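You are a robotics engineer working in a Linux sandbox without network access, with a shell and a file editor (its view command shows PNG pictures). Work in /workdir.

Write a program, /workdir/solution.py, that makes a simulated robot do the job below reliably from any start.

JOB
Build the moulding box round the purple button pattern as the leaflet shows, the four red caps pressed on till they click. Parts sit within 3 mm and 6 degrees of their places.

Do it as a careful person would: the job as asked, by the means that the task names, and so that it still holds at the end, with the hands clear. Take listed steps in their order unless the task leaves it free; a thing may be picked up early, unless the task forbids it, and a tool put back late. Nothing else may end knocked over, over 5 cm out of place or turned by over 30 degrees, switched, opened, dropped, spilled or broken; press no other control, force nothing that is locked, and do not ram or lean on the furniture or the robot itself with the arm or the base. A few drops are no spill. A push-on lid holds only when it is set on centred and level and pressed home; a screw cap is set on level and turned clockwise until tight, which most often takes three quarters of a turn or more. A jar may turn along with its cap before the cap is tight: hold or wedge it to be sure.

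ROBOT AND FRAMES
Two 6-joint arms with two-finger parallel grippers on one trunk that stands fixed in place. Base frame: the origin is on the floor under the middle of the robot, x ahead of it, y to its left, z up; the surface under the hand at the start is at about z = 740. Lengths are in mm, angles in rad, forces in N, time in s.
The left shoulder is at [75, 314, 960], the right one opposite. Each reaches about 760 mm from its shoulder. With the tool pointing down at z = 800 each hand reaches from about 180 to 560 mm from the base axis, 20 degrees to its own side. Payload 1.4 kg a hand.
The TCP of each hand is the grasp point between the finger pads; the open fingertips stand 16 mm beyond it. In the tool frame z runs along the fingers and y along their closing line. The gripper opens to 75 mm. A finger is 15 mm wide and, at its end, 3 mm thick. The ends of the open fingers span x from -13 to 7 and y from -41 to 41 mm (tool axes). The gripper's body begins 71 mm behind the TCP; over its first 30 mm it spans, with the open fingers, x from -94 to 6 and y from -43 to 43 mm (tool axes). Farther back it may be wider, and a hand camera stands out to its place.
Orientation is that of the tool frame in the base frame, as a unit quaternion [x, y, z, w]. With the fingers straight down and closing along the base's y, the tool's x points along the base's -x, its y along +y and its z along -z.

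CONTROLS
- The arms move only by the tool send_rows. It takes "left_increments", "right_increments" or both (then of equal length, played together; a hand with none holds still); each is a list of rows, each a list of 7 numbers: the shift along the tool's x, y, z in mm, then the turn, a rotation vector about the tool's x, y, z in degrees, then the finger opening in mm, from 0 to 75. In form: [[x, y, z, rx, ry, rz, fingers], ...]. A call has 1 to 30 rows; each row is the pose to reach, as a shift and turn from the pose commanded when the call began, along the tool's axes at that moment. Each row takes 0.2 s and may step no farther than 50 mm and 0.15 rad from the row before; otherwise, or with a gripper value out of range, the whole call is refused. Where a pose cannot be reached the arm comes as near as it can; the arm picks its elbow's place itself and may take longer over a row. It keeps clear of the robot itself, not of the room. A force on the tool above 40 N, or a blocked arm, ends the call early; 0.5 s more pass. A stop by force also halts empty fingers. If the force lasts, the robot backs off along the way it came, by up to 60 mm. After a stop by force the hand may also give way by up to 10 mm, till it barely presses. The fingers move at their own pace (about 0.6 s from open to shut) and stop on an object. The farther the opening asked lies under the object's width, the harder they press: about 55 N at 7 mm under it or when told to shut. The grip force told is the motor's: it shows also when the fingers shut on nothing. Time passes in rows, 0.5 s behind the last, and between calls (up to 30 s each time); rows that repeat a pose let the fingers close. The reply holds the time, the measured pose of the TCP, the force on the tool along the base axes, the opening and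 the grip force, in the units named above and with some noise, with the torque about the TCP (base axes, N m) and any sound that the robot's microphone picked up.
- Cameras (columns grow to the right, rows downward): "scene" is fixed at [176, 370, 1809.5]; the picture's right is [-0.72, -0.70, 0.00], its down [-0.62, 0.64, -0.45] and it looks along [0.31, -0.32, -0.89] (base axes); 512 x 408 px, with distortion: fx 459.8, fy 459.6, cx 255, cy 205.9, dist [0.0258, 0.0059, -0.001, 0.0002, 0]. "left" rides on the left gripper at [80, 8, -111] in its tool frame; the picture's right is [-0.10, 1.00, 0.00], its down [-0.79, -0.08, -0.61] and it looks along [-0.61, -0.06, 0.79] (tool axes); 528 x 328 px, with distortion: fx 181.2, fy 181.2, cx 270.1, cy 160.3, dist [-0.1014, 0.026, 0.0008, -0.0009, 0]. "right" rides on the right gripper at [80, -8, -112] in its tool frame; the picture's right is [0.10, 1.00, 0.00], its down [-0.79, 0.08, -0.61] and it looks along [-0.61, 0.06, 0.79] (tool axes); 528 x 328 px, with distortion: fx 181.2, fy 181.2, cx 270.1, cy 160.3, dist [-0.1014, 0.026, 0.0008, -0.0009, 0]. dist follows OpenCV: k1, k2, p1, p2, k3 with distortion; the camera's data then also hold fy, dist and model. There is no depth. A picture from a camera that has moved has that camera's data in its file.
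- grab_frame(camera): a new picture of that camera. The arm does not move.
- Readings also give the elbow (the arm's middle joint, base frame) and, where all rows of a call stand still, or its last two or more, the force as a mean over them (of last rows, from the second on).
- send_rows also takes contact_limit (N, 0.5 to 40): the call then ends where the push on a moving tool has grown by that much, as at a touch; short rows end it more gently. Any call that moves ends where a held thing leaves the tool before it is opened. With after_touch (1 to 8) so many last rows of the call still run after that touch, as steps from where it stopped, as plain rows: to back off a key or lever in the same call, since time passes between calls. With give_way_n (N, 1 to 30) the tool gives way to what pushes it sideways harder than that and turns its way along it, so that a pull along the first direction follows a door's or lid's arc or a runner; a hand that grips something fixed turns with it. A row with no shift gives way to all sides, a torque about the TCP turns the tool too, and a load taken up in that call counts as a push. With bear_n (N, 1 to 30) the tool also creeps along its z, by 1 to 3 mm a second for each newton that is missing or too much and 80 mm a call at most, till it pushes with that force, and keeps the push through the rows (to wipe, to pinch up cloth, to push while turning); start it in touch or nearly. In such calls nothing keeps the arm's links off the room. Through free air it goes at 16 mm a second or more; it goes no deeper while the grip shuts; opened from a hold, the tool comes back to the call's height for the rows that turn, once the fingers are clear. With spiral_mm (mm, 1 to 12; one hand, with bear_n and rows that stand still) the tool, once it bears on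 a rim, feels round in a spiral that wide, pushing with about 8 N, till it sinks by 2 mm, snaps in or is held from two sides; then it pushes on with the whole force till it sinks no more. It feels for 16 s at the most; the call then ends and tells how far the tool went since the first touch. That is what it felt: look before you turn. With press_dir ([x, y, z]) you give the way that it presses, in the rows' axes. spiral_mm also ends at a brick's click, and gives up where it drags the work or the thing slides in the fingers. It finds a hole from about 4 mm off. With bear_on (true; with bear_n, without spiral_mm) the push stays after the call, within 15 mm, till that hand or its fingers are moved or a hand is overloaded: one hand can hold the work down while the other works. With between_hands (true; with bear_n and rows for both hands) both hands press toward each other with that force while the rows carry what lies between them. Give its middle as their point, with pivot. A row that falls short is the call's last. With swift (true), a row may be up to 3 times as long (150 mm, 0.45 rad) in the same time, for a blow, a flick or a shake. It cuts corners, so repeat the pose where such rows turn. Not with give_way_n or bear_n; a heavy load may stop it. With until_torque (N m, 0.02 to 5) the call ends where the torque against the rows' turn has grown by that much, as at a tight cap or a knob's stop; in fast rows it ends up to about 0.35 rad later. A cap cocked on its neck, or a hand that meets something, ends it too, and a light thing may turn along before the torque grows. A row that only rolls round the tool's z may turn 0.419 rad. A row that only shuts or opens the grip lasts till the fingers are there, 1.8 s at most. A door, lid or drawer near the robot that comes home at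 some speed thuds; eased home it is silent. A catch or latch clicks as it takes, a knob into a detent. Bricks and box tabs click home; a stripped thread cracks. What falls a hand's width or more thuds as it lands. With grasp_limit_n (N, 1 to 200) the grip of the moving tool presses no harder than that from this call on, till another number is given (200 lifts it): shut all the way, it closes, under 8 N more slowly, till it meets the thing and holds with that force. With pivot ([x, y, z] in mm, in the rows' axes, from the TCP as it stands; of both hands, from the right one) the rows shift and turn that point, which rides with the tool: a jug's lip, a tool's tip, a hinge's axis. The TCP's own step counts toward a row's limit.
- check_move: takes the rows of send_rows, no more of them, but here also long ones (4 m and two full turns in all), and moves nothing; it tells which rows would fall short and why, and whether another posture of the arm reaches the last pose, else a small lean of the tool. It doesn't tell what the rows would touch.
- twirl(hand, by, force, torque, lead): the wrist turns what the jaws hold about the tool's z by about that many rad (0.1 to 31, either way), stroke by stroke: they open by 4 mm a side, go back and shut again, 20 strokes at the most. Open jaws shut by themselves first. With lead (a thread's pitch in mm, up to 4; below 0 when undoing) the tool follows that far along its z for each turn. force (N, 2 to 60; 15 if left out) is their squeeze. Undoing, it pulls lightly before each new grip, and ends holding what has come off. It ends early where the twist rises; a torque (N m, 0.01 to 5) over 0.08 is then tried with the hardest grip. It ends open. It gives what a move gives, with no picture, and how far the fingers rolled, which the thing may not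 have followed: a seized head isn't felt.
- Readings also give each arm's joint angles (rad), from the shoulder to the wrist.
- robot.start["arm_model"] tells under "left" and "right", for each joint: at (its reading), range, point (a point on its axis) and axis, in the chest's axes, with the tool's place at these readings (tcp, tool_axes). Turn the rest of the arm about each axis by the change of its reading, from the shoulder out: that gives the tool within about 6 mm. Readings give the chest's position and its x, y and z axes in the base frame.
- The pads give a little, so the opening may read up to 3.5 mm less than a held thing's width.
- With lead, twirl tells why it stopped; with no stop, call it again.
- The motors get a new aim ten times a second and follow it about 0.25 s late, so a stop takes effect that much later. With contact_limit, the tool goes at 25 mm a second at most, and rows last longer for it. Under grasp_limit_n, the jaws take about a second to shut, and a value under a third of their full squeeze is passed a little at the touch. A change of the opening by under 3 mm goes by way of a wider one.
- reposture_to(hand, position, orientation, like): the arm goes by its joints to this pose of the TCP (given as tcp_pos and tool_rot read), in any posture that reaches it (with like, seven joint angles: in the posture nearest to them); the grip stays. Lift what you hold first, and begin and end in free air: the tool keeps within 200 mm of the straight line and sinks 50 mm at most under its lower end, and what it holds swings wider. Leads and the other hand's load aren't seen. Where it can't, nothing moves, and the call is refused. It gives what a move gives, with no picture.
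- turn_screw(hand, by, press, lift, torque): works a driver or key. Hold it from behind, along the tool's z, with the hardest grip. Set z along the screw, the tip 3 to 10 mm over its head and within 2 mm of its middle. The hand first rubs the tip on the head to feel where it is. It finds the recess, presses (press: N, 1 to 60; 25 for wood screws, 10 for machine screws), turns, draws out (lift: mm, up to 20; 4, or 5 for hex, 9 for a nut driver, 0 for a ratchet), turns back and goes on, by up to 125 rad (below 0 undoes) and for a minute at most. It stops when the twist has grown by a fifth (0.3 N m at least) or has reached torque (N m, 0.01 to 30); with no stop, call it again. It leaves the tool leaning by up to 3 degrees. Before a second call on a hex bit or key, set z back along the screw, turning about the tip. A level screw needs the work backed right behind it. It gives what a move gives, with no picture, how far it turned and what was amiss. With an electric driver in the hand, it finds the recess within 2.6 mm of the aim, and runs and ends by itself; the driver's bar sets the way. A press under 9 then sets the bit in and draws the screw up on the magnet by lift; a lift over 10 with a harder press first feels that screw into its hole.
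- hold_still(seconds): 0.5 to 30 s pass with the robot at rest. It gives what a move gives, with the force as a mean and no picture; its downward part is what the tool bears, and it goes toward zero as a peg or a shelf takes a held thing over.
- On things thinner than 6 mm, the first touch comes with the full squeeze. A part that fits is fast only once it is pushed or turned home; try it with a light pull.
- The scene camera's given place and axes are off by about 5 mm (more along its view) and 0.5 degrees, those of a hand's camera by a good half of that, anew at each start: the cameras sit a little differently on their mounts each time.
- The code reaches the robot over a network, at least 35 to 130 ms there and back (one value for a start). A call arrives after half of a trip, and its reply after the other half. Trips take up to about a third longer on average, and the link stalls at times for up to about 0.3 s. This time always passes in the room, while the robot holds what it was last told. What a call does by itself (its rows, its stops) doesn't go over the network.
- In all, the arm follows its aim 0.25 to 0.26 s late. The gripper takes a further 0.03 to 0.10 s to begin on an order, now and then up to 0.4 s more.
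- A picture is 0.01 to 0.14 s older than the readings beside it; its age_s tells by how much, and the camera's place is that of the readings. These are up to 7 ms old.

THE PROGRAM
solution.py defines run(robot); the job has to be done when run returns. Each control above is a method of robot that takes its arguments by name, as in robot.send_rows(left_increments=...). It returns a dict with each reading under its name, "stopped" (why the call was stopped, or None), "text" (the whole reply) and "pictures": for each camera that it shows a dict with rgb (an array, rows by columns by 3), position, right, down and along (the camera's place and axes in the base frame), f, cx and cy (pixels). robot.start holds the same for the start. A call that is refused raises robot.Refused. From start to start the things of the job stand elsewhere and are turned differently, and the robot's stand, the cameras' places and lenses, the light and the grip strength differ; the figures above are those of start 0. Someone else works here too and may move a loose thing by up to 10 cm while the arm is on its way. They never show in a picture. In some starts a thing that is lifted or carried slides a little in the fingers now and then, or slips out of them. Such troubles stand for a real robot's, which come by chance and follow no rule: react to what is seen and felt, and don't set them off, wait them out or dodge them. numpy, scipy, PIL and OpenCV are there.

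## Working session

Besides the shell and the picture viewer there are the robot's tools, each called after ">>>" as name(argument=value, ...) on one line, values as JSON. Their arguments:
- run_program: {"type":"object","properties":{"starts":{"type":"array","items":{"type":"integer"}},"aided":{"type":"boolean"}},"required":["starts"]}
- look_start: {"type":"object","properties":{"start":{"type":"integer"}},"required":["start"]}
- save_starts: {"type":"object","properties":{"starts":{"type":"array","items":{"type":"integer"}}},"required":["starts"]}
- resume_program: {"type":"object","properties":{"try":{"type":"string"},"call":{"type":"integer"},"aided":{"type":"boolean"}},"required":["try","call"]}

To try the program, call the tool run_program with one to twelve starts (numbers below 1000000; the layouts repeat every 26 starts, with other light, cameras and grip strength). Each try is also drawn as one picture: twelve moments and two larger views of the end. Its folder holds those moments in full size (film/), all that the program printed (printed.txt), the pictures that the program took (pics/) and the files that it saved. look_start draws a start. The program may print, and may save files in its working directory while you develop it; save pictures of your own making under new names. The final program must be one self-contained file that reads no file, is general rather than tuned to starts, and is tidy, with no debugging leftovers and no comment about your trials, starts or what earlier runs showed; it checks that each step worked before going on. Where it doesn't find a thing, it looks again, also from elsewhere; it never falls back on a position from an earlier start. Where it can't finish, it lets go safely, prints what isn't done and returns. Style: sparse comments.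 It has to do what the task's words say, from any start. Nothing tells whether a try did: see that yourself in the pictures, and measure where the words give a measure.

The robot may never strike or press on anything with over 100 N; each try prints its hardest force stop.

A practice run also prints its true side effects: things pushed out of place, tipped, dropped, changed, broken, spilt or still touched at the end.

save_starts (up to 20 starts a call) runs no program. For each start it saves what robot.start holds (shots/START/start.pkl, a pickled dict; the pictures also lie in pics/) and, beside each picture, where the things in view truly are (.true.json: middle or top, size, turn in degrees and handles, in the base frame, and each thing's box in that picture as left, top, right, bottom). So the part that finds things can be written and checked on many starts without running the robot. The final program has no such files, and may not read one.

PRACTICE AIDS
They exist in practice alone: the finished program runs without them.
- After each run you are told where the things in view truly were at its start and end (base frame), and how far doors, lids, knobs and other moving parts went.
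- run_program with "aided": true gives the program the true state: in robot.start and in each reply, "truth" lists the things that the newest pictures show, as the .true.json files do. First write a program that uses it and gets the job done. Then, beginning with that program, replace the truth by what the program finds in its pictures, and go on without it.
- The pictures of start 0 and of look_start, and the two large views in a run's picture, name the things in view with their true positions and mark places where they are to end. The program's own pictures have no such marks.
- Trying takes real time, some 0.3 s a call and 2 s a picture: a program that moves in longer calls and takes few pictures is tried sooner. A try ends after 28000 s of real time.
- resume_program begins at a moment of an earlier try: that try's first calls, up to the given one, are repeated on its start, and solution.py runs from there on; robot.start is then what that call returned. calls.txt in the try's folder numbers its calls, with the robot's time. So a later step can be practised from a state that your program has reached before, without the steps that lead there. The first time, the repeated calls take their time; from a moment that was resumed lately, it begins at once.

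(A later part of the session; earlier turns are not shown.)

```bash
cd /workdir; cat src/6_arm.py src/7_cell.py
```

```text
# ---------------------------------------------------------------- the arms

FLEX = np.array([0, 1.1, 1.1, 7, 7, 7]) / 1000
GIVE = 1 / np.array([80, 80, 80, 10, 10, 10]) + FLEX
LINK = Shape([box((-50, 50), (-55, 55), (-45, 300), "finger", marked=False)])
WRIST = Shape([box((-110, 10), (-50, 50), (-290, -170), "finger", marked=False)] + HAND_CAMERA)


class Calibration:
    """Kalman filter for where an arm's camera truly is at given joint readings."""

    def __init__(self, kin, stand, lens):
        self.kin, self.stand, self.lens = kin, stand, lens
        self.offset, self.sag, self.local = np.zeros(6), FLEX.copy(), np.zeros(6)
        self.play = np.array([-3, -2, -0.5, -1, -2, -1]) / 1000
        self.drift = spread_of(0.5, 0.1).diagonal()
        joints = np.r_[[10, 15, 20, 45, 25, 40], FLEX * 300, [0.8] * 6] / 1000
        self.spread = np.diag(np.r_[spread_of(10, 0.8).diagonal(), spread_of(3, 0.3).diagonal(), joints ** 2, self.drift])
        self.seen_at = np.zeros(6)

    @property
    def usual(self):
        """The joints' errors under a usual load."""
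        return self.offset + self.sag * [0, 7.5, 4.2, 0.4, 0, 0]

    def memory(self, q):
        return math.exp(-norm(q - self.seen_at) ** 2 / 0.3 ** 2)

    def angles(self, q, way):
        return q + self.offset + self.sag * self.kin.loads(q) + self.play * way

    def camera(self, q, way):
        return nudged(self.stand @ self.kin.pose(self.angles(q, way)) @ self.lens, self.local * self.memory(q))

    def expect(self, q, way):
        """The camera's pose with its covariance, as the prior for a new picture."""
        keep = self.memory(q)
        self.local, self.seen_at = self.local * keep, q
        self.spread[-6:] *= keep
        self.spread[:, -6:] *= keep
        self.spread[-6:, -6:] += np.diag(self.drift) * (1.04 - keep ** 2)
        self.spread[:6, :6] += spread_of((0.08, 0.08, 0), (0, 0, 0.005))
        pose = self.camera(q, way)
        T, points, axes = self.kin.chain(self.angles(q, way))
        T, points, axes = self.stand @ T, apply(self.stand, points), axes @ self.stand[:3, :3].T
        J = np.vstack([np.cross(axes, pose[:3, 3] - points).T, axes.T])
        rigid = [np.block([[np.eye(3), skew(at - pose[:3, 3])], [np.zeros((3, 3)), np.eye(3)]])
                 for at in (points[0], T[:3, 3])]
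        self.design = np.hstack([rigid[0], rigid[1] @ twice(T[:3, :3]), J, J * self.kin.loads(q), J * way, np.eye(6)])
        return pose, self.design @ self.spread @ self.design.T

    def update(self, nudge, spread):
        prior = self.design @ self.spread @ self.design.T
        gain = np.linalg.solve(prior, self.design @ self.spread).T
        self.spread -= gain @ (prior - spread) @ gain.T
        stand, lens, offset, sag, play, local = (gain @ nudge).reshape(6, 6)
        self.stand = pivoted(apply(self.stand, self.kin.base), stand) @ self.stand
        self.lens = pivoted(np.zeros(3), lens) @ self.lens
        self.offset, self.sag = self.offset + offset, self.sag + sag
        self.play, self.local = self.play + play, self.local + local


class Trouble(Exception):
    pass


class Dropped(Exception):
    pass


class Arm:
    """One arm, moved joint by joint with its friction allowed for. Poses are true ones, in the base's frame."""

    def __init__(self, robot, side):
        self.robot, self.side, self.reply = robot, side, robot.start
        self.kin = Kinematics(robot.start["arm_model"][side], robot.start["chest position"])
        self.q = self.kin.joints_of(robot.start, side)
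        self.command, self.synced, self.way = self.q.copy(), False, np.zeros(6)
        self.lags = np.array([[-7, -9, -19, -21, -17, -15], [7, 14, 13, 21, 17, 15]]) / 1000
        self.kicks = np.array([[-3, -5, -1, -15, -10, -6], [3, 5, 1, 15, 10, 6]]) / 1000
        self.width, self.snapped, self.barred = 75.0, False, []
        self.read_mount = inverse(self.kin.pose(self.q)) @ Picture(robot.start["pictures"][side]).read
        self.mount, self.mount_spread = self.read_mount.copy(), spread_of(3, 0.3)
        self.calibration = Calibration(self.kin, np.eye(4), self.read_mount.copy())
        self.balance = np.ones(3)
        self.held, self.in_hand, self.anchor, self.held_width = None, None, None, 0.0

    @property
    def opening(self):
        return self.reply[self.side + "_width"]

    def grips(self, width):
        return width - 4.5 < self.opening < width + 1.5

    def tool(self, q=None):
        return self.calibration.camera(self.q if q is None else q, self.way) @ inverse(self.mount)

    def rough_joints(self, poses, least_bend=0.0):
        c = self.calibration
        return self.kin.solve(inverse(c.stand) @ poses @ self.mount @ inverse(c.lens), least_bend) - c.usual

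    def joints(self, pose):
        """The readings at which the tool has this pose, or comes nearest to it."""
        q, c = self.rough_joints(pose, 0.2), self.calibration
        for _ in range(2):
            error = gap(self.tool(q), c.stand @ self.kin.pose(q + c.usual) @ c.lens @ inverse(self.mount))
            q = self.rough_joints(nudged(pose, -error), 0.2)
        return np.clip(q, self.kin.low + 0.05, self.kin.high - 0.05)

    def bodies(self, links=False):
        """The hand as its own camera sees it, or the whole arm."""
        tool = self.tool()
        bodies = [Body(hand_shape(round(2 * self.opening)), tool)]
        if self.held:
            bodies.append(Body(self.held.kind.shape, tool @ self.in_hand))
        if links:
            joints = apply(self.calibration.stand, self.kin.chain(self.q)[1])
            bodies += [Body(LINK, frame(a, swing(Z, b - a))) for a, b in zip(joints[1:3], joints[2:4])]
            bodies.append(Body(WRIST, tool))
        return bodies

    def points(self, width=None):
        points = hand_points(round(max(self.opening, self.width) if width is None else width))[0]
        return np.vstack([points, apply(self.in_hand, self.held.kind.points)]) if self.held else points

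    def lag(self, way, q=None):
        """How far the command must lead joints that go up (1) or down (-1), or hold still (0)."""
        load = self.kin.loads(self.q if q is None else q)[1]
        band = self.lags + np.outer([-0.0033, 0.0018], np.eye(6)[1]) * load
        return band.mean(0) + way * (band[1] - band[0]) / 2

    def take(self, reply):
        before, self.reply, self.q = self.q, reply, self.kin.joints_of(reply, self.side)
        self.way = np.clip(self.way + (self.q - before) / 0.003, -1, 1)
        self.listen(reply)

    def listen(self, reply):
        self.snapped |= any(line.startswith("heard") and "snap" in line for line in reply["text"].splitlines())
        return reply

    def repose(self, q):
        """Go to a posture by its absolute pose, which also makes the commanded pose known."""
        T = self.kin.pose(q)
        try:
            self.take(self.robot.reposture_to(hand=self.side, position=T[:3, 3].tolist(), like=np.insert(q, 2, 0).tolist(),
                                              orientation=Rotation.from_matrix(T[:3, :3]).as_quat().tolist()))
        except self.robot.Refused:
            return
        self.command, self.synced = (self.q.copy(), False) if self.reply["stopped"] else (q, True)

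    def send(self, commands, width=None, gently=False):
        """Play joint commands as rows. False if the robot cut them short."""
        self.width = self.width if width is None else float(np.clip(width, 0, 75))
        rows, done = [], True
        for a, b in zip([self.command, *commands], commands):
            step = gap(self.kin.pose(b), self.kin.pose(a))
            count = max(math.ceil(max(norm(step[:3]) / 44, norm(step[3:]) / 0.13)), 1)
            rows += list(np.linspace(a, b, count + 1)[1:])
        while rows and done:
            start, batch, rows = inverse(self.kin.pose(self.command)), rows[:30], rows[30:]
            steps = [start @ self.kin.pose(q) for q in batch]
            increments = [[*T[:3, 3].tolist(), *np.degrees(rotvec(T[:3, :3])).tolist(), self.width] for T in steps]
            self.take(self.robot.send_rows(**{self.side + "_increments": increments}, **({"give_way_n": 30} if gently else {})))
            done = not self.reply["stopped"] and "out of reach" not in self.reply["text"]
            self.command, self.synced = (batch[-1], self.synced) if done else (self.q.copy(), False)
        if not done:
            self.repose(self.q + self.lag(0))
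        if self.held and self.opening < 2:
            raise Dropped
        return done

    def follow(self, path, width=None, gently=False, rest=False):
        """Move along joint angles, each command leading by the friction of the way that its joint goes."""
        at, way, run, commands = self.q.copy(), np.zeros(6), np.zeros(6), []
        for q in path:
            step = q - at
            moving = (np.abs(step) > 0.003) | (step * way > 0)
            run = np.where(step * way > 0, run, 0) + np.abs(step) * moving
            at, way = np.where(moving, q, at), np.where(moving, np.sign(step), way)
            commands.append(at + self.lag(way, at))
        done = self.send(commands + commands[-1:] + [at + self.lag(0, at)] * rest, width, gently)
        self.way = np.where(way != 0, way, self.way)
        if done and not rest:
            self.learn(way * (run > 0.015), 0.25)
        return done

    def rest(self, width=None):
        """Take the drive out of the joints, so that nothing springs when the fingers open or shut."""
        self.send([self.q + self.lag(0)], gently=True)
        if width is not None:
            self.send([self.command], width)

    def kick(self, change):
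        """Move joints by a few milliradians with short pulses past their friction."""
        q, wanted = self.q, np.abs(change) > 0.0008
        row, gain = (change > 0).astype(int), np.array([0.9, 0.8, 0.8, 0.55, 0.45, 0.5])
        pulse = np.where(wanted, q + self.lag(np.sign(change)) + self.kicks[row, range(6)] + change / gain, q + self.lag(0))
        lead = [np.r_[pulse[:3], (q + self.lag(0))[3:]]] * int(wanted[:3].any())
        self.send(lead + [pulse, q + change + self.lag(0)], gently=True)
        short = np.clip((change - (self.q - q)) / gain, -0.006, 0.006)
        self.kicks[row, range(6)] += 0.25 * short * (wanted & (np.abs(change) < 0.012))
        note('kick', change * 1000, (self.q - q) * 1000)  #dbg

    def slopes(self, point):
        """How a point on the tool shifts, and the tool turns, with each joint."""
        stand = self.calibration.stand
        _, points, axes = self.kin.chain(self.calibration.angles(self.q, self.way))
        axes = axes @ stand[:3, :3].T
        return np.vstack([np.cross(axes, apply(self.tool(), point) - apply(stand, points)).T, axes.T])

    def errors(self, goal, point, tolerance, above=None):
        """How far the tool is from a pose in shares of the tolerance, and how each joint changes that.

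        With above, the tool is to wait that much higher, where the shoulder alone can bring it to the pose.
        """
        J, error = self.slopes(point), gap(goal @ frame(point), self.tool() @ frame(point))
        scale = np.diag(1 / tolerance)
        if above is not None:
            arc = J[:, 1] / J[2, 1]
            error, scale = error + arc * above, scale @ (np.eye(6) - np.outer(arc - np.eye(6)[2], np.eye(6)[2]))
        return scale @ error, scale @ J

    def settle(self, goal, point, tolerance, above=None, tries=8):
        """Bring the tool within the tolerance of a pose, with the wrist alone where that will do.

        Returns what is left of the error, in shares of the tolerance.
        """
        history = []
        while True:
            error, J = self.errors(goal, point, tolerance, above)
            note('settle', error * tolerance * [1, 1, 1, 57, 57, 57])  #dbg
            history.append(np.abs(error).max())
            blocked = len(history) > 3 and min(history[-3:]) > max(0.85 * history[-4], 5)
            if history[-1] < 1 or len(history) > tries or blocked:
                return history[-1]
            for joints in ([3, 4, 5], [2, 3, 4, 5], [1, 3, 4, 5], [0, 3, 4, 5], [1, 2, 3, 4, 5], range(6)):
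                change, some = np.zeros(6), J[:, joints]
                change[joints] = np.linalg.solve(some.T @ some + np.eye(len(joints)) / 0.06 ** 2, some.T @ error)
                if np.abs(error - J @ change).max() < 0.7:
                    break
            if np.abs(change).max() > 0.022:
                self.follow([self.q + change * share for share in (0.6, 1)], gently=True, rest=True)
            else:
                self.kick(change)

    def plunge(self, point, depth):
        """Let a point on the tool down by the shoulder alone, so that the other joints keep their aim."""
        step = np.eye(6)[1] * -depth / self.slopes(point)[2, 1]
        self.follow([self.q + step * share for share in (0.3, 0.55, 0.8, 1)], gently=True)

    def wiggle(self, point, drive):
        """Bear down by the shoulder while the wrist shakes off its friction, so that a chamfer can guide the part."""
        base = self.q + self.lag(np.eye(6)[1]) + np.eye(6)[1] * -drive / self.slopes(point)[2, 1]
        swing = np.array([0, 0, 0, 44, 35, 27]) / 1000
        signs = [(1, 1, 1), (-1, 1, -1), (-1, -1, 1), (1, -1, -1), (1, 1, -1), (1, -1, 1), (-1, -1, -1), (-1, 1, 1), (0, 0, 0)]
        self.send([base + swing * np.r_[0, 0, 0, s] for s in signs], gently=True)

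    def lower(self, goal, beyond=0.0, pace=4.0):
        """Go straight down to a pose, and aim some millimetres beyond it."""
        heights = np.arange(-beyond, self.tool()[2, 3] - goal[2, 3] - pace / 2, pace)[::-1]
        return self.follow([self.joints(shifted(goal, h * Z)) for h in heights if h > -beyond] +
                           [self.joints(shifted(goal, -beyond * Z))], gently=True)

    def slide(self, goal):
        """Go to a nearby pose in a straight line."""
        start, step = self.tool(), gap(goal, self.tool())
        shares = np.linspace(0, 1, 2 + int(norm(step[:3]) / 7))[1:]
        return self.follow([self.joints(nudged(start, step * share)) for share in shares], gently=True)

    def press(self, point, forces):
        """Push down at a point on the tool with these forces in turn."""
        q, give = self.q, GIVE * (self.slopes(point)[2] / -1000)
        push = [q + self.lag(np.sign(give) * np.minimum(np.abs(give) * force / 0.02, 1)) + give * force for force in forces]
        self.send(push + push[-1:])
        note('press', forces[-1], (self.q - q) * 1000, self.reply[self.side + '_contact_force'])  #dbg

    def learn(self, way, gain):
        excess = np.clip(self.command - self.q - self.lag(way), -0.012, 0.012)
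        self.lags[(way > 0).astype(int), range(6)] += gain * excess * (way != 0)

    def column(self, pose, rise):
        """Joint angles from a pose straight up, in growing steps."""
        count = math.ceil(math.sqrt(rise / 1.6))
        return [self.joints(shifted(pose, rise * (k / count) ** 1.6 * Z)) for k in range(1, count + 1)]

    def travel(self, goal, ground, width=None):
        """Go straight up, across at a height that clears everything, and straight down."""
        ends, points = (self.tool(), goal), self.points()
        if width is not None:
            points = np.vstack([points, self.points(width)])
        floors = [apply(T, points)[:, 2].min() for T in ends]
        sweep = np.linalg.norm(apply(ends[0], points) - apply(ends[1], points), axis=1).max()
        options = []
        for level in np.arange(max(min(floors), 90) if sweep > 90 else min(floors), max(*floors, 220) + 13, 12):
            rises = [max(level - floor, 0) for floor in floors]
            a, b = (self.joints(shifted(T, rise * Z)) for T, rise in zip(ends, rises))
            across = np.linspace(a, b, 2 + int(sweep / 20))
            room = ground.clearance(placed(np.array([self.tool(q) for q in across]), points)).min()
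            options.append((-room + level / 100, rises, a, b))
            if room >= min(4 + sweep / 4, 22):
                options = options[-1:]
                break
        _, rises, a, b = min(options, key=lambda option: option[0])
        count = math.ceil(max(sweep / 32, np.abs(b - a).max() / 0.08, 1))
        across = [a + (b - a) * (1 - math.cos(math.pi * k / count)) / 2 for k in range(1, count + 1)]
        down = self.column(goal, rises[1])[::-1][1:] + [self.joints(goal)]
        up = self.column(ends[0], rises[0])
        if not self.synced:
            if up:
                self.follow(up)
            self.repose(a + self.lag(0))
            up = []
        return self.follow(up + across + down, width)

    def shoot(self):
        picture = Picture(self.listen(self.robot.grab_frame(camera=self.side))["pictures"][self.side], self.balance)
        self.q = self.kin.refine(self.q, picture.read @ inverse(self.read_mount))
        return picture

    def fit_fingers(self, picture, bodies):
        """Refine where the camera sits on the hand from the fingers' outline."""
        tool = self.tool()
        R, doubtful = twice(tool[:3, :3]), self.mount_spread[0, 0] > 1
        fingers, picture.robot = Body(picture.robot[0].shape, tool, True), []
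        fit = Fit([(picture, [fingers], bodies)], tool[:3, 3], R @ self.mount_spread @ R.T, (4, 3, 2),
                  (NARROW,) * int(doubtful))
        if fit.quality > 0.6 and fit.count > 40:
            self.mount, self.mount_spread = inverse(fit.motion @ tool) @ picture.pose, R.T @ fit.spread @ R
        picture.robot = self.bodies()


# ---------------------------------------------------------------- looking round

class Cell:
    """The robot at its bench."""

    SURVEY = {"left": [(-20, 40), (30, 245), (-150, 130), (-120, 310)],
              "right": [(-20, -40), (70, -290), (-150, -120), (-130, -330)]}

    def __init__(self, robot):
        self.robot, self.bench = robot, Bench()
        self.arms = [Arm(robot, side) for side in SIDES]
        self.scene_pose, self.scene_balance = None, np.ones(3)

    def other(self, arm):
        return self.arms[arm is self.arms[0]]

    def home(self, arm):
        """A posture beside the bench, out of the other arm's and the scene camera's way."""
        sign = 1 if arm.side == "left" else -1
        return arm.kin.solve(frame((215, sign * 520, 975), tool_down(sign * 35)))

    def park(self, arm):
        if norm(arm.q - self.home(arm)) > 0.15:
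            arm.travel(arm.tool(self.home(arm)), self.bench.ground())
        arm.synced = False  # a stop of the other arm would reset this one's command too

    def move(self, arm, pose, width=None):
        self.park(self.other(arm))
        return arm.travel(pose, self.bench.ground(), width)

    def overview(self):
        """A picture from the scene camera, fitted to the bench."""
        picture = Picture(self.robot.grab_frame(camera="scene")["pictures"]["scene"], self.scene_balance)
        if self.scene_pose is not None:
            picture.pose = self.scene_pose
            picture.robot = [body for arm in self.arms for body in arm.bodies(True)]
        return picture

    def orient(self):
        """Find the base in the scene camera's picture, else in the hands'."""
        for arm in self.arms:
            arm.follow(np.linspace(arm.q, self.home(arm), 10)[1:])
            arm.repose(self.home(arm))
        scene = self.overview()
        for picture in itertools.chain([scene], map(self.glance, self.arms)):
            picture.pose = inverse(find_base(picture)) @ picture.read
            swivel = np.r_[np.cross(Z, picture.pose[:3, 3]), Z] * 0.05
            spread = spread_of((10, 10, 6), 0.5 if picture is scene else 4) + np.outer(swivel, swivel)
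            fit = self.bench.register(picture, spread)
            if fit.quality > 0.45:
                picture.pose = inverse(fit.motion) @ picture.pose
                break
        else:
            raise Trouble("the base was not found")
        stand = picture.pose @ inverse(picture.read)
        for arm in self.arms:
            arm.calibration.stand = stand.copy()
        self.scene_pose = scene.pose = stand @ scene.read
        self.scene_balance = self.bench.white_balance(scene, self.scene_balance)

    def glance(self, arm):
        """A hand camera's picture of the bench from high up, before anything is known."""
        sign = 1 if arm.side == "left" else -1
        arm.follow(np.linspace(arm.q, arm.kin.solve(frame((400, sign * 190, 1030), tool_down(-sign * 15, 30))), 16)[1:])
        return arm.shoot()

    def look(self, arm, base_only=False, touching=False):
        """A picture from the hand, fitted to the bench. With the hand free it also improves the arm's calibration."""
        picture = arm.shoot()
        picture.pose, spread = arm.calibration.expect(arm.q, arm.way)
        picture.robot = arm.bodies()
        fit = self.bench.register(picture, spread + touching * spread_of(1.2, 0.5), base_only)
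        picture.fitted = fit.quality > 0.55 and fit.count > 30
        if not picture.fitted:
            note('  unfitted', fit.quality, fit.count)  #dbg
            fit = self.bench.register(picture, spread + spread_of(4, 1.5))
            picture.fitted = fit.quality > 0.65 and fit.count > 50
            arm.calibration.spread[-6:, -6:] += spread_of(4, 1.5) * (picture.fitted and not touching)
        if picture.fitted:
            correction = inverse(fit.motion)
            if not touching:
                arm.calibration.update(gap(correction @ picture.pose, picture.pose), fit.spread)
            picture.pose, picture.robot = correction @ picture.pose, [body.moved(correction) for body in picture.robot]
            arm.balance = self.bench.white_balance(picture, arm.balance)
            picture.rebalance(arm.balance)
        picture.tool = picture.pose @ inverse(arm.mount)
        note('look', arm.side, 'q', fit.quality, fit.count, deg(fit.nudge), 'sd', deg(np.sqrt(fit.spread.diagonal()))); keep(picture, arm, self.bench)  #dbg
        return picture

    def vantage(self, arm, target, distance, part, unlike):
        """A pose from which the hand's camera sees the target past the fingers, and not as some earlier pictures did."""
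        ground, shoulder = self.bench.ground(), apply(arm.calibration.stand, arm.kin.base)
        choices = np.array(list(itertools.product(range(-60, 61, 20), range(-10, 51, 10), (1, 1.25, 1.6))))
        sight = unit([-0.33, 0, 0.94])
        poses = np.array([frame(target, tool_down(heading(target - shoulder) + off, lean))
                          @ frame(-arm.mount[:3, 3] - sight * distance * far) for off, lean, far in choices])
        slack = arm.kin.slack(arm.rough_joints(poses))
        points = placed(poses, arm.points())
        room = ground.clearance(points).min(1)
        cost = np.abs(choices - [0, 10, 1]) @ [0.01, 0.02, 2] + np.maximum(0.3 - slack, 0) * 10 + (24 - room) / 4
        cost += 100 * ((slack < 0.12) | (room < 12) | (apply(inverse(arm.calibration.stand), points)[..., 0].min(1) < 120))
        eyes = (poses @ arm.mount)[:, :3, 3]
        line = target + (eyes - target)[:, None] * np.linspace(0.05, 0.6, 40)[:, None]
        cost += 5 * (self.bench.ground(part).clearance(line).min(1) < 2)
        for picture in unlike:
            cost += 4 * np.maximum(unit(eyes - target) @ unit(picture.pose[:3, 3] - target) - 0.8, 0) / 0.2
        return poses[cost.argmin()] if cost.min() < 100 else None

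    def view(self, arm, target, distance, part=None, width=None, unlike=()):
        """A fitted picture of a place, or None."""
        pose = self.vantage(arm, np.array(target, float), distance, part, unlike)
        if pose is None:
            return None
        self.move(arm, pose, width)
        picture = self.look(arm)
        return picture if picture.fitted else None

    def survey(self):
        """Calibrate both arms and find the loose parts."""
        pictures = []
        for arm in self.arms:
            for target, width in zip(self.SURVEY[arm.side], (75, 40, 8, 24)):
                picture = self.view(arm, (*target, 10), 300, width=width)
                if picture:
                    arm.fit_fingers(picture, self.bench.bodies())
                    pictures.append(picture)
        self.park(self.arms[1])
        walls = self.bench.standing()
        self.bench.discover(pictures + [self.overview()])
        for wall in walls:
            self.bench.identify(wall, [wall.pose], pictures)

    def nearest_first(self, place):
        return sorted(self.arms, key=lambda arm: norm(apply(arm.calibration.stand, arm.kin.base) - place))

    def study(self, part):
        """Look closely at a part from two sides, to learn how it lies."""
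        pictures, distance = [], 150 + part.kind.radius
        note('STUDY', part.kind.name, part.middle)  #dbg
        for arm, farther in itertools.product(self.nearest_first(part.middle), (0, 0, 70)):
            if len(pictures) < 2:
                pictures += filter(None, [self.view(arm, part.middle, distance + farther, part, 75, pictures)])
        if pictures:
            self.bench.reconsider(part, pictures)
        part.sure = part.pose is not None

    def views(self, place=None):
        """Pictures of a place, then of the whole bench from above and from ever nearer."""
        for arm in () if place is None else self.nearest_first(place):
            yield self.view(arm, np.r_[place[:2] + RNG.normal(size=2) * 8, 10], 200, width=75)
        for arm in self.arms:
            self.park(arm)
        yield self.overview()
        for distance, arm in itertools.product((280, 220, 180), self.arms):
            for target in self.SURVEY[arm.side]:
                yield self.view(arm, np.r_[target + RNG.normal(size=2) * 40, 10], distance, width=75)

    def search(self, part, place=None):
        """Look for a missing part until it shows."""
        for picture in filter(None, self.views(place)):
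            self.bench.discover([picture])
            if part.pose is not None:
                return
```

```bash
cd /workdir; cat src/5_bench.py; cat w/p1.py; cat w/p4.py; cat w/d2.py; cat w/final.sh; cat w/build.sh; cat src/x_log.py
```

```text
# ---------------------------------------------------------------- the bench

class Part:
    """A part's pose, the pictures that have shown it there, and whether that is enough to grasp it by."""

    def __init__(self, kind, pose=None):
        self.kind, self.seat, self.relief = kind, None, 0.0
        self.put(pose)

    def put(self, pose):
        self.pose, self.sightings, self.sure = pose, [], False

    @property
    def middle(self):
        return apply(self.pose, self.kind.middle)

    def body(self, marked=False):
        return Body(self.kind.shape, self.pose, marked)


def varied(kind, pose, nudges):
    """The pose nudged about the part's middle in several ways."""
    motions = np.tile(np.eye(4), (len(nudges), 1, 1))
    middle = apply(pose, kind.middle)
    motions[:, :3, :3] = Rotation.from_rotvec(nudges[:, 3:]).as_matrix()
    motions[:, :3, 3] = middle + nudges[:, :3] - motions[:, :3, :3] @ middle
    return motions @ pose


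def dropped(kind, poses, ground):
    poses = poses.copy()
    poses[..., 2, 3] += ground.lift(placed(poses, kind.points))
    return poses


def settled(kind, pose, ground):
    """The pose in which the part comes to rest if it may tip but not slide."""
    a = np.arange(16) * math.pi / 8
    tips = np.vstack([np.zeros(6), np.c_[np.zeros((16, 3)), np.cos(a), np.sin(a), 0 * a]])
    for degrees in (5, 2, 0.7):
        for _ in range(9):
            options = dropped(kind, varied(kind, pose, tips * math.radians(degrees)), ground)
            best = np.argmin(options[:, 2, :3] @ kind.middle + options[:, 2, 3] + 0.01 * tips.any(1))
            pose = options[best]
            if best == 0:
                break
    up = pose[:3, np.abs(pose[2, :3]).argmax()]
    if angle(up, Z * up[2]) < 1.3:
        pose = dropped(kind, varied(kind, pose, np.r_[0, 0, 0, rotvec(swing(up, Z * up[2]))][None])[0], ground)
    return pose


def racked(kind, pose):
    """The pose squared up in the rack that the part stands in; None if it stands in none."""
    for (x, _), spin in itertools.product(RAILS, kind.spins) if kind.name in RACKS else ():
        rack = frame((x, np.clip(pose[1, 3], RACK_Y - 95, RACK_Y + 95), 0), turn(Z, 90)) @ spin
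        if norm(gap(pose, rack)[:3]) < 5 and norm(gap(pose, rack)[3:]) < 0.2:
            return rack
    return None


def find_base(picture):
    """A rough frame of the base in the robot's, from the colours of the plate, the racked walls and the board."""
    light, board = picture.features[..., 0], picture.coloured("board")
    blue = np.clip((np.median(picture.warm) - picture.warm - 0.25) * 3, 0, 1)
    white = np.clip((light - cv2.GaussianBlur(light, (0, 0), 25)) * 4, -1, 1)
    around = [(x, y, 0) for x in range(-180, 120, 30) for y in range(-350, 351, 50) if abs(x) > 100 or abs(y) > 110]
    clues = [(blue, 3.0, [(x, RACK_Y + y, 38) for x, _ in RAILS for y in range(-40, 41, 16)]),
             (white, 1.0, [(x, y, PLATE) for x in range(-75, 76, 25) for y in range(-90, 91, 30)]),
             (-white, 0.7, [(x, y, 55) for x, y in POSTS]), (board, 1.0, around)]
    places = np.array(list(itertools.product(range(360, 760, 10), range(-300, 301, 10), [BENCH_LEVEL])))
    images = [cv2.GaussianBlur(image, (0, 0), 2) for image, _, _ in clues]
    options = []
    for degrees in range(-24, 25, 6):
        score = np.full(len(places), -abs(degrees) / 200)
        for image, (_, weight, points) in zip(images, clues):
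            uv = picture.pixels(places[:, None] + np.array(points) @ turn(Z, degrees).T)
            score += weight * (sample(image, uv) * picture.inside(uv)).mean(1)
        options.append((score.max(), degrees, score.argmax()))
    _, degrees, best = max(options)
    return frame(places[best], turn(Z, degrees))


class Bench:
    """What is known of the things on the bench."""

    def __init__(self):
        counts = {"pattern": 1, "cone": 2, "cap": 4, "bridge": 1, "pin": 1}
        self.parts = [Part(KINDS[name]) for name, count in counts.items() for _ in range(count)]
        self.parts += [Part(KINDS[name], frame((x, RACK_Y, 0), turn(Z, 90))) for name in RACKS for x in RACKS[name]]
        self.fixture = Ground([Body(BOARD), Body(BASE)])

    def standing(self, *skip):
        return [part for part in self.parts if part.pose is not None and part not in skip]

    def bodies(self, *skip):
        return [Body(BOARD), Body(BASE)] + [part.body() for part in self.standing(*skip)]

    def ground(self, *skip):
        return Ground([part.body() for part in self.standing(*skip)], self.fixture)

    def register(self, picture, spread, base_only=False):
        """Fit the picture's camera to the board and the base."""
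        bodies = self.bodies()
        bodies[0].marked, bodies[1].marked = not base_only, True
        doubt = 180 * math.sqrt(spread[3:, 3:].trace() + spread[:3, :3].trace() / max(picture.pose[2, 3], 150) ** 2)
        doubt *= picture.focal[0] / 180
        searches = (WIDE, NARROW) if doubt > 6 else (NARROW,) if doubt > 2.5 else ()
        return Fit([(picture, bodies, picture.robot)], picture.pose[:3, 3], spread, (4, 3, 2)[not searches:], searches)

    def white_balance(self, picture, before):
        """Gains that give the board its known colour, if enough of it shows."""
        uv = picture.grid(16).reshape(-1, 2)
        _, body, stuff, _ = cast(picture.pose[:3, 3], picture.rays(uv), self.bodies() + picture.robot)
        seen = sample(picture.raw, uv)[(body >= 0) & (stuff == STUFF.index("board"))]
        seen = seen[(seen.max(1) < 250) & (seen.min(1) > 25)]
        if len(seen) < 25:
            return before
        gains = np.array(COLOURS["board"]) / np.median(seen / seen.sum(1, keepdims=True), axis=0)
        return gains / gains.mean()

    def patches(self, part, place, pictures):
        others = self.bodies(part)
        return [Patch(p, part.kind, place, others) for p in pictures if p.inside(p.pixels(place), -10)]

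    def shows(self, picture, part):
        """Shares of the part's silhouette in which the picture has its colour, and has not."""
        return sum((patch.tally(part.pose) for patch in self.patches(part, part.middle, [picture])), np.zeros(2))

    def blobs(self, picture, kind):
        """Pixels in the middle of spots of a part's colour that nothing known accounts for."""
        bodies = self.bodies() + picture.robot
        mask = np.uint8(picture.coloured(kind.colour))
        if kind.colour == "grey":
            stuff, light = picture.stuff(bodies), picture.features[..., 0]
            dark = np.uint8(light < cv2.medianBlur(np.uint8(light * 36), 51) / 36 - 0.12)
            board, table = (cv2.erode(np.uint8(stuff == STUFF.index(s)), np.ones((7, 7))) for s in ("board", "table"))
            mask = cv2.morphologyEx(mask & (board | table & dark), cv2.MORPH_OPEN, np.ones((3, 3)))
        _, labels, stats, _ = cv2.connectedComponentsWithStats(mask)
        for label in 1 + np.argsort(-stats[1:, 4])[:40]:
            uv = RNG.permutation(np.argwhere(labels == label))[:50, ::-1].astype(float)
            eye, rays = picture.pose[:3, 3], picture.rays(uv)
            depth, body, stuff, _ = cast(eye, rays, bodies)
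            new = (body >= 0) & ~np.isin(stuff, [STUFF.index(s) for s in (kind.colour, "paper", "finger")])
            if new.mean() > 0.3:
                behind = np.median(eye + rays[new] * depth[new, None], axis=0)
                area = stats[label, 4] * new.mean() / np.linalg.norm(picture.slopes(behind), 2) ** 2
                if area > 0.2 * kind.radius ** 2 and behind[0] < 300 and abs(behind[1]) < 600:
                    yield uv[new].mean(0), min(max(behind[2], 0), PLATE)

    def guesses(self, part, picture, uv, level, pictures):
        """The resting poses near a spot that match the silhouettes in all pictures, best first."""
        kind, ground = part.kind, self.ground(part)
        options = []
        for rest in kind.rests:
            height = -((kind.points - kind.middle) @ rest[2]).min()
            place = picture.on_level(uv, level + height)
            patches = self.patches(part, place, pictures)
            if not patches:
                continue
            spins = [0] if kind.round and abs(rest[2, 2]) > 0.9 else range(0, 360 if kind.round else 180, 15)
            poses = np.array([frame(place, turn(Z, a) @ rest) @ frame(-kind.middle) for a in spins])
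            for rounds in range(7):
                poses = dropped(kind, poses, ground)
                poses = poses[np.argsort(-sum(patch.scores(poses) for patch in patches))[:3]]
                if rounds in (2, 4):
                    poses = np.array([settled(kind, pose, ground) for pose in poses])
                sigma = np.array([1, 1, 0, 0, 0, 0.7 / kind.radius]) * kind.radius / 3 * 0.6 ** rounds
                poses = np.vstack([varied(kind, pose, np.vstack([np.zeros(6), RNG.normal(size=(14, 6)) * sigma]))
                                   for pose in poses])
            pose = settled(kind, poses[0], ground)
            tallies = np.array([patch.tally(pose) for patch in patches])
            matches = tallies[:, 0].max() > 0.2 and tallies[:, 0].sum() > 2.5 * tallies[:, 1].sum()
            score = sum(patch.scores(pose[None])[0] for patch in patches)
            options.append((matches * max(score, 0) * (1.15 if rest[2, 2] > 0.9 else 1), len(options), pose))
        best = max(options, default=[0])[0]
        poses = [pose for score, k, pose in sorted(options, reverse=True) if best > 0 and (score > 0.7 * best or k == 0)]
        lying = [pose for pose in poses if kind.round and abs(pose[2, 2]) < 0.5][:1]
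        return poses + [settled(kind, varied(kind, pose, math.pi * np.eye(6)[5:])[0], ground) for pose in lying]

    def discover(self, pictures):
        """Look in these pictures for the parts whose places aren't known."""
        found = {}
        for picture, kind in itertools.product(pictures, KINDS.values()):
            missing = [part for part in self.parts if part.kind is kind and part.pose is None]
            for uv, level in self.blobs(picture, kind) if missing else ():
                poses = self.guesses(missing[0], picture, uv, level, pictures)
                if poses:
                    part = missing.pop(0)
                    part.put(poses[0])
                    part.relief, found[part] = 0.0, poses
                    note('found', kind.name, part.middle, angle(poses[0][:3, 2], Z))  #dbg
                    if not missing:
                        break
        for part, poses in found.items():
            self.identify(part, poses, pictures)

    def sighting(self, part, picture):
        """A picture with all else that stands in it."""
        return picture, self.bodies(part) + picture.robot

    def measure(self, part, sightings, spread, searches=()):
        """Fit the part's edges; its pose is taken over if they agree."""
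        fit = Fit([(picture, [part.body(True)], others) for picture, others in sightings], part.middle, spread,
                  (4, 3, 2), searches)
        if fit.quality > 0.5:
            before, part.pose = part.pose, fit.motion @ part.pose
            if part.kind.round:
                part.pose[:3, :3] = swing(before[:3, 2], part.pose[:3, 2]) @ before[:3, :3]
        return fit

    def measure_resting(self, part, sightings, doubt, searches=()):
        """Fit a loose part in a pose in which it can rest."""
        rack = racked(part.kind, part.pose)
        if rack is not None:
            part.pose = rack
            return self.measure(part, sightings, spread_of((0.8, 1.5 * doubt, 0.3), (0.3, 1, 0.6)), searches)
        fit = self.measure(part, sightings, spread_of((doubt, doubt, 0.6), (2, 2, 2 * doubt)), searches)
        rest = settled(part.kind, part.pose, self.ground(part))
        if fit.quality > 0.5 and angle(rest[:3, 2], part.pose[:3, 2]) < 5 and abs(rest[2, 3] - part.pose[2, 3]) < 3:
            part.pose, level = rest, np.abs(rest[2, :3]).max() > 0.9999
            fit = self.measure(part, sightings, spread_of((2, 2, 0.15 if level else 0.6), (0.3, 0.3, 3) if level else 2))
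        return fit

    def identify(self, part, poses, pictures):
        """Of some guesses at a part's pose, take the one whose edges show best in the pictures."""
        part.put(poses[0])
        sightings = [self.sighting(part, p) for p in pictures if p.fitted and p.inside(p.pixels(part.middle), -10)]
        sightings = sorted(sightings, key=lambda s: len(Edges(s[0], [part.body(True)] + s[1]).uv))[-3:]
        options = []
        stages = [(3, (), True), (6, (WIDE, NARROW), True), (3, (NARROW, NARROW), False), (9, (WIDE, NARROW), True)]
        for doubt, searches, resting in stages[:2 * len(sightings)]:
            for rank, pose in enumerate(poses):
                part.pose = pose
                if resting:
                    fit, odd = self.measure_resting(part, sightings, doubt, searches), 0.0
                else:
                    fit = self.measure(part, sightings, spread_of(doubt, 15), searches)
                    odd = 0.07 + 0.04 * abs(self.ground(part).lift(apply(part.pose, part.kind.points)))
                showing = [s for s, share in zip(sightings, fit.shares) if share > 0.55]
                merit = fit.closeness * bool(showing) - 0.01 * (rank + doubt) - 0.08 * (part.pose[2, 2] < 0.7) - odd
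                options.append((merit, len(options), part.pose, showing))
                note('  identify', part.kind.name, doubt, merit, np.array(fit.shares), part.middle, angle(part.pose[:3, 2], Z))  #dbg
            if max(options)[0] > 0.62:
                break
        part.put(poses[0])
        if options and max(options)[0] > 0.35:
            merit, _, part.pose, part.sightings = max(options)
            part.sure = len(part.sightings) > 1 and merit > 0.55 and part.pose[2, 2] > 0.7

    def read_relief(self, part, picture):
        """Turn the pattern end for end if its relief says so."""
        if part.kind.name == "pattern" and part.pose[2, 2] > 0.8:
            part.relief += relief_evidence(picture, part.pose)
            note('relief', part.relief)  #dbg
            if part.relief < 0:
                part.pose, part.relief = part.pose @ frame(R=turn(Z, 180)), -part.relief

    def locate(self, part, picture, doubt=5.0):
        """Measure a part anew, with the earlier pictures unless it has shifted since. False if it isn't there."""
        before, sighting, options = part.pose, self.sighting(part, picture), []
        for earlier, searches in [(part.sightings[-2:], ())] + [([], (WIDE, NARROW)[doubt < 3:])] * 3:
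            part.pose = before
            share = self.measure_resting(part, earlier + [sighting], doubt, searches).shares[-1]
            options.append((share + 0.15 * (not searches), len(options), part.pose, earlier + [sighting]))
            note('locate', part.kind.name, len(earlier), share, deg(gap(part.pose, before)), part.middle, angle(part.pose[:3, 2], Z))  #dbg
            if max(options)[0] > 0.85:
                break
        if max(options)[0] > 0.68:
            part.pose, part.sightings = max(options)[2:]
            self.read_relief(part, picture)
            return True
        part.pose = before
        pro, con = self.shows(picture, part)
        note('  colour', pro, con)  #dbg
        return bool(part.sightings) and con < max(0.15, pro / 3)

    def gone(self, part, pictures):
        pro, con = np.mean([self.shows(picture, part) for picture in pictures], axis=0)
        return con > 0.4 and con > 2 * pro

    def review(self, picture):
        """Check the loose parts against a new picture, and look in it for those that have been moved."""
        for part in self.standing():
            if part.seat is None and self.gone(part, [picture]):
                note('gone', part.kind.name, part.middle)  #dbg
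                part.put(None)
        self.discover([picture])

    def reconsider(self, part, pictures):
        """Take a part's pose afresh from close pictures of the place where it was."""
        place, level = part.middle, apply(part.pose, part.kind.points)[:, 2].min()
        poses = self.guesses(part, pictures[0], pictures[0].pixels(place), level, pictures)
        if not self.gone(part, pictures):
            poses.append(part.pose)
        if poses:
            self.identify(part, poses, pictures)
        else:
            part.put(None)
        self.discover(pictures)
exec(open('/workdir/w/dev.py').read())
class R: pass
def seats():
    q=turn(Z,90)
    return ([('pattern',frame((0,0,POCKET),turn(Z,-90)))]+[('cone',frame((x,y,PLATE))) for x,y in PEGS]
      +[('notched wall',frame((x,0,PLATE),q)) for x in (52,-52)]+[('short wall',frame((0,y,PLATE))) for y in (-68,68)]
      +[('cap',frame((x,y,POST))) for x,y in POSTS]+[('bridge',frame((0,0,PLATE+NOTCH-4.6))),('pin',frame((0,0,POCKET+16)))])
def setup(i):
    r=R(); r.start=pickle.load(open(f'/workdir/shots/{i}/start.pkl','rb'))
    b,ps=true_parts(i); arms=[Arm(r,s) for s in SIDES]
    for a in arms: a.calibration.stand=frame(-b)
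    bench=Bench(); bench.parts=ps
    for p in ps:
        if p.tilt>50: p.pose=settled(p.kind,p.pose,bench.ground(p))
    return b,bench,arms
def desc(arm,T):
    q=arm.rough_joints(T); return f"{arm.side[0]} lean {angle(T[:3,2],-Z):.0f} bend {q[2]-.24:.2f} j4 {q[4]-1.57:.2f} j5 {q[5]:.2f}"
if __name__=='__main__':
  for i in map(int,sys.argv[1:]):
    b,bench,arms=setup(i); print('== layout',i,b); t=time.process_time()
    for name,seat in seats():
        c=[p for p in bench.parts if p.kind.name==name and p.seat is None]
        if not c: continue
        line=f'{name:12s} '; worst=0
        for hop in range(5):
            r=next_route(arms,bench,c,seat)
            if r is None: p=c[0]; line+=f'NO ROUTE at {p.middle} take {[takings(a,p,bench.ground(p))[1].min() for a in arms]} seat {Route(arms,p,bench.ground(p),seat).direct.min(1)}'; worst=99; break
            cost,arm,T,g=r.first_grasp(); p=r.part; worst=max(worst,cost)
            G,W,_=p.kind.grasps; P=T@inverse(G[g]); H=squeezed(p.kind,inverse(nudged(T,RNG.normal(size=6)*[.7,.7,.7,.017,.017,.017]))@p.pose,G[g]); out=r.release(arm,inverse(H),W[g])
            line+=f'[{cost:.1f}] {p.kind.name} w{W[g]:.0f} {desc(arm,T)} rock {angle(P[:3,2],p.pose[:3,2]):.0f} tw {0 if p.kind.round else angle(P[:3,0],p.pose[:3,0]):.0f} -> '
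            if out is None: line+='NO RELEASE'; worst=99; break
            P=out[0]@H; line+=desc(arm,out[0])
            if out[1]: line+=f' up {P[2,3]-seat[2,3]:.0f} tilt {angle(P[:3,2],Z):.0f}'; break
            line+=f' PARK {P[:3,3]} {heading(P[:3,0]):.0f} tilt {angle(P[:3,2],Z):.0f}\n             '; p.pose=settled(p.kind,P,bench.ground(p))
        p.pose=p.seat=seat
        if worst>6 or hop or len(sys.argv)<4: print(line)
    print('cpu',round(time.process_time()-t))
exec(open('/workdir/w/p1.py').read().split("if __name__")[0])
for k in KINDS.values():
    t=time.process_time(); g=k.grasps; print(k.name,len(g.poses),[(w,int((g.widths==w).sum())) for w in np.unique(g.widths)],round(time.process_time()-t,1))
rng=np.random.default_rng(int(sys.argv[1]))
for trial in range(int(sys.argv[2])):
    i=int(rng.integers(26)); b,bench,arms=setup(i); k=int(rng.choice([3,3,4,5,6])); name,seat=STEPS[k]
    for nm,st in STEPS[:k]:
        for p in [p for p in bench.parts if p.kind.name==nm and p.seat is None][:1]: p.pose=p.seat=st
    p=rng.choice([p for p in bench.parts if p.kind.name==name and p.seat is None])
    at=p.middle+np.r_[rng.choice([-1,1])*rng.uniform(15,45),rng.uniform(-120,30),0]
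    p.pose=settled(p.kind,frame(at,turn(Z,90+rng.normal()*15)@turn(X,rng.choice([-90,90])))@frame(-p.kind.middle),bench.ground(p))
    t=time.process_time(); line=f'lay {i} {b[:2]} {name} at {p.middle} tilt {angle(p.pose[:3,2],Z):.0f} top {heading(p.pose[:3,2]):.0f}: '
    if len(sys.argv)>3 and trial not in map(int,sys.argv[3:]): continue
    line=f'{trial} '+line; r=next_route(arms,bench,[p],seat)
    if r is None: print(line,'NO ROUTE',np.array([takings(a,p,bench.ground(p))[1].min() for a in arms])); continue
    cost,arm,T,g=r.first_grasp(); G,W=r.kind.grasps[:2]; P=T@inverse(G[g])
    line+=f'[{cost:.1f}] {r.part is p} w{W[g]:.1f} {desc(arm,T)} tw {angle(P[:3,0],r.part.pose[:3,0]):.0f} -> '
    c,tool,final=r.release(arm,G[g],W[g]); c2,tool2,j=r.handover(arm,G[g],W[g]); P=tool@inverse(G[g])
    line+=f'release {c:.1f} {final} {P[:3,3]} tilt {angle(P[:3,2],Z):.0f}; pass {c2:.1f}'
    if j is not None:
        o=arms[arm is arms[0]]; line+=f' {desc(arm,tool2)} w{W[j]} {desc(o,tool2@inverse(G[g])@G[j])}'; c,tool,final=r.release(o,G[j],W[j]); line+=f' -> {c:.1f} {final} {(tool@inverse(G[j]))[:3,3]}'
    print(line,round(time.process_time()-t),flush=True)


def _build(self):
    self.orient(); self.survey()
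    rng = np.random.default_rng(int(abs(self.robot.start['left_tcp_pos'][0] * 1000 + self.robot.start['pictures']['left']['rgb'].sum())))
    name, seat = STEPS[rng.choice([3, 4, 4, 5, 6])]
    for _ in range(5):
        route = next_route(self.arms, self.bench, self.loose(name), seat)
        if not route.part.sure: self.study(route.part)
        elif arm := self.fetch(route): break
    offset = np.r_[rng.uniform(-25, 15), rng.uniform(-90, 0), 70]
    arm.travel(shifted(arm.tool(), offset), self.bench.ground())
    note('TOSS', name, offset)
    arm.send([arm.command], 75)
    other = [p for p in self.bench.parts if p.kind.name == name][0]
    other.seat = np.eye(4)
    self.recover()
    checkpoint(self)
    self.fill(name, seat)
    print('FILLED', name)
Job.build = _build
BUDGET = 260
cat src/[1-9]_*.py | grep -v '#dbg$' > solution.py; python3 -m py_compile solution.py && wc -l solution.py
cat src/[1-8]_*.py src/x_log.py src/9_job.py $1 > solution.py; python3 -m py_compile solution.py && wc -l solution.py


import pickle, time, traceback
np.set_printoptions(precision=2, suppress=True, linewidth=220)
class Tap:
    """Development only: records every call."""
    def __init__(self, robot):
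        self.inner, self.start, self.Refused, self.log, self.calls = robot, robot.start, robot.Refused, [('start', {}, robot.start)], 0
        self.file = open('trace.txt', 'w'); self.t = 0; self.truth = robot.start.get('truth'); self.kept = {}
    def __getattr__(self, name):
        if name.startswith('__'): raise AttributeError(name)
        def call(**kw):
            if self.calls > BUDGET: raise KeyboardInterrupt('budget')
            r = getattr(self.inner, name)(**kw); self.log.append((name, kw, r)); self.calls += 1
            self.t = r.get('time_s', self.t)
            if name == 'grab_frame': self.truth = r.get('truth')
            extra = [l for l in r['text'].split('\n') if not l.startswith(('left_', 'right_', 'left joints', 'right joints', 'time_s', 'chest', 'truth', 'stops so far')) and name != 'grab_frame']
            if extra: note('TEXT', ' | '.join(extra)[:400])
            return r
        return call
    def __reduce__(self): return (str, ('tap',))
TAP = None; BUDGET = 950
def note(*a):
    if TAP: print(f'[{TAP.calls} {TAP.t:.0f}s]', *[f'{x:.2f}' if isinstance(x, float) else x for x in a], file=TAP.file, flush=True)
def keep(picture, arm, bench):
    if TAP: TAP.kept[TAP.calls] = dict(pose=picture.pose, side=arm and arm.side, tool=arm and picture.pose @ inverse(arm.mount), opening=arm and arm.opening, q=arm and arm.q, balance=arm and arm.balance,
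        held=arm and arm.held and (arm.held.kind.name, arm.in_hand), parts=[(p.kind.name, p.pose, p.seat is not None) for p in bench.parts])
def logged(f):
    def run(robot):
        global TAP
        TAP = Tap(robot)
        try: f(TAP)
        except BaseException:
            note(traceback.format_exc()); print(traceback.format_exc()[-600:])
        finally:
            pickle.dump((TAP.log, TAP.kept), open('log.pkl', 'wb')); print('cpu', round(time.process_time()), 'calls', TAP.calls)
    return run
def deg(v): return np.asarray(v) * [1, 1, 1, 57.3, 57.3, 57.3]
def _picture(data, balance, state):
    p = Picture.__new__(Picture); p.raw = np.float32(data); p.rebalance(balance); vars(p).update(state); return p
Picture.__reduce__ = lambda p: (_picture, (np.uint8(p.raw), p.rgb.sum((0, 1)) / p.raw.sum((0, 1)), {k: v for k, v in vars(p).items() if k not in ('raw', 'rgb', 'features', 'warm', 'tint')}))
def _kind(name): return KINDS[name]
class _P(pickle.Pickler):
    def persistent_id(self, o): return 'robot' if isinstance(o, Tap) else ('kind', o.name) if isinstance(o, Kind) else ('cls', o.__name__) if (isinstance(o, type) or o is _picture) and globals().get(o.__name__) is o else ('cls', 'BOARD') if o is BOARD else ('cls', 'BASE') if o is BASE else ('shape', [k.name for k in KINDS.values() if k.shape is o][0]) if isinstance(o, Shape) and any(k.shape is o for k in KINDS.values()) else None
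class _U(pickle.Unpickler):
    def persistent_load(self, i): return TAP if i == 'robot' else KINDS[i[1]] if i[0] == 'kind' else KINDS[i[1]].shape if i[0] == 'shape' else globals()[i[1]]
def checkpoint(job):
    fixture, job.bench.fixture = job.bench.fixture, None; k = sum(p.seat is not None for p in job.bench.parts)
    with open(f'state_{k}_{TAP.calls}.pkl', 'wb') as f: _P(f).dump(job)
    job.bench.fixture = fixture
def restore(path):
    job = _U(open(path, 'rb')).load(); job.bench.fixture = Ground([Body(BOARD), Body(BASE)])
    if TAP: TAP.calls = int(path.split('_')[-1][:-4]); open(f'first_{TAP.calls}', 'w')
    return job
```

```bash
cd /workdir; cat w/pk.py; python3 w/pk.py 021 | tail -60; cat w/s.sh
```

```text
import sys,re,glob,collections
T=collections.defaultdict(list)
for f in sum((sorted(glob.glob(f'/workdir/runs/{a}*/trace.txt')) for a in sys.argv[1:]),[]):
    kind=None; cur=None; s=f.split('start')[1].split('/')[0]
    for l in open(f):
        m=re.search(r'FETCH (\D+) (left|right)',l)
        if m: kind=m.group(1); side=m.group(2)[0]
        if 'DELIVER' in l:
            cur=None
            if 'True' in l:
                cur=[s,side,round(float(l.split('lean')[1].split()[0])),0,'']; T[kind].append(cur)
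        if 'PECK' in l and cur: cur[3]+=1
        if 'CHECK' in l and cur: cur[4]='+'
        if 'UNSEATED' in l and cur: cur[4]='U'
for k,v in T.items():
    v=[c for c in v if c[3]]
    print(k,len(v),'first:',sum(c[3]==1 and c[4]=='+' for c in v),' others:',' '.join(f'{s}{h}/{l}°:{n}{e}' for s,h,l,n,e in v if n!=1 or e!='+'))
pattern 12 first: 11  others: 76l/36°:3+
cone 25 first: 24  others: 74r/56°:6
notched wall 25 first: 22  others: 70l/60°:1U 70l/61°:1U 70l/61°:1U
short wall 22 first: 17  others: 53l/36°:2+ 56l/30°:3+ 75l/48°:5+ 76l/47°:5+ 76l/29°:2+
cap 41 first: 37  others: 53l/49°:3+ 64r/49°:3+ 64r/48°:3+ 76r/49°:1
bridge 10 first: 7  others: 53r/54°:3+ 56r/48°:2+ 64r/49°:2+
pin 10 first: 10  others: 
awk -F'[][ ]' -v a=${2:-0} -v b=${3:-99999} '$2>=a && $2<=b' runs/$1/trace.txt | grep -E "=====|FETCH|DELIVER|PECK|FEEL|CHECK|TEXT|DROPPED|gone|found|shut|Error|Trouble|SLID|unfitted|UNSEATED|NO ROUTE|INSPECT|STUDY|HANDOVER|offered|TOSS" | cut -c1-170
```

```bash
cd /workdir; grep -E "HANDOVER|DELIVER|PECK|FEEL|TEXT|FETCH|CHECK|shut" runs/022_start16/trace.txt | cut -c1-190 | head -70
```

```text
[25 55s] FETCH short wall left 0.69 [-89.97 245.04  23.79] lean 23.97 opening 24.00 rise 33.69
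[34 84s] shut 0.25 4.90 6.00
[39 92s] TEXT heard: thud
[46 119s] FETCH short wall left 25.71 [-140.37  238.6     2.9 ] lean 6.06 opening 54.50 rise 20
[56 165s] shut 0.55 46.40 47.50
[59 168s] HANDOVER left 6.00
[74 192s] shut 0.24 4.80 6.00
[80 205s] DELIVER True [ 0.  68.  44.1] tilt 2.00 lean 65.60 depth 24.03
[102 231s] PECK 0 0 0 read [-0.28 -0.54 -2.02]
[105 235s] FEEL [ 3.07  1.17  0.49  0.7  -0.46 -0.54] read [ 3.21  0.46 -0.7 ]
[106 238s] TEXT stopped in row 5 (right hand): the arm was blocked; the commanded pose is now the measured one
[117 249s] PECK 0 0.80 0 read [ 0.35 -1.21  0.01]
[120 252s] FEEL [ 3.23 -0.49  0.27  0.14 -0.54 -0.49] read [ 3.35 -0.59  0.82]
[127 262s] PECK 0 -0.80 0 read [ 0.66  1.19 -0.34]
[130 265s] FEEL [ 3.77  0.55  0.27  0.87 -0.62 -0.89] read [4.05 0.39 0.89]
[137 274s] PECK 0 0 0.90 read [ 0.51  0.05 -0.95]
[140 278s] FEEL [ 3.99  0.83 -0.2  -0.   -1.07  0.24] read [ 3.79  0.34 -0.57]
[151 291s] PECK 0 0 -0.90 read [ 0.6  -0.33 -2.1 ]
[154 295s] FEEL [ 5.44 -0.9  -0.03  0.89 -0.74 -2.27] read [ 5.57 -1.65 -0.89]
[162 305s] PECK 1.70 0 0 read [-0.58  0.14 -1.5 ]
[165 308s] FEEL [ 3.9  -0.26 -0.15  0.77 -0.85 -1.14] read [ 3.84 -0.46  0.09]
[172 317s] PECK -1.70 0 0 read [ 3.34 -0.19 -0.55]
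[175 321s] FEEL [ 6.79 -1.15 -0.85  0.37 -1.88 -1.45] read [ 7.56 -1.86  0.74]
[176 324s] DELIVER False [-125. -205.    0.] tilt 0.00 lean 65.58 depth 0
[185 340s] FETCH short wall left 1.41 [-122.43 -201.25   23.68] lean 30.02 opening 24.00 rise 26.83
[197 369s] shut 1.10 5.30 6.00
[200 372s] DELIVER True [ 0. 68. 20.] tilt 0.00 lean 30.26 depth 48.00
[216 392s] PECK 0 0 0 read [-0.1  -0.06 -0.17]
[219 395s] FEEL [1.73 0.61 0.12 0.59 0.07 0.17] read [ 2.05  0.77 -0.13]
[227 405s] PECK 0 0.80 0 read [-0.23 -0.96 -1.58]
[230 408s] FEEL [ -0.52  -1.11 -11.29   0.18   1.24  -0.53] read [ -0.3   -0.83 -10.98]
[233 413s] FEEL [ 0.44 -0.18 -0.12  0.25  0.26  0.36] read [ 0.71  0.53 -0.07]
[237 418s] CHECK short wall 1.00 1.00 60 [ 0.15 -0.35  0.92] [-0.01 -0.15 -0.35 -0.72 -0.53  0.23] [2.12 2.   1.98]
```

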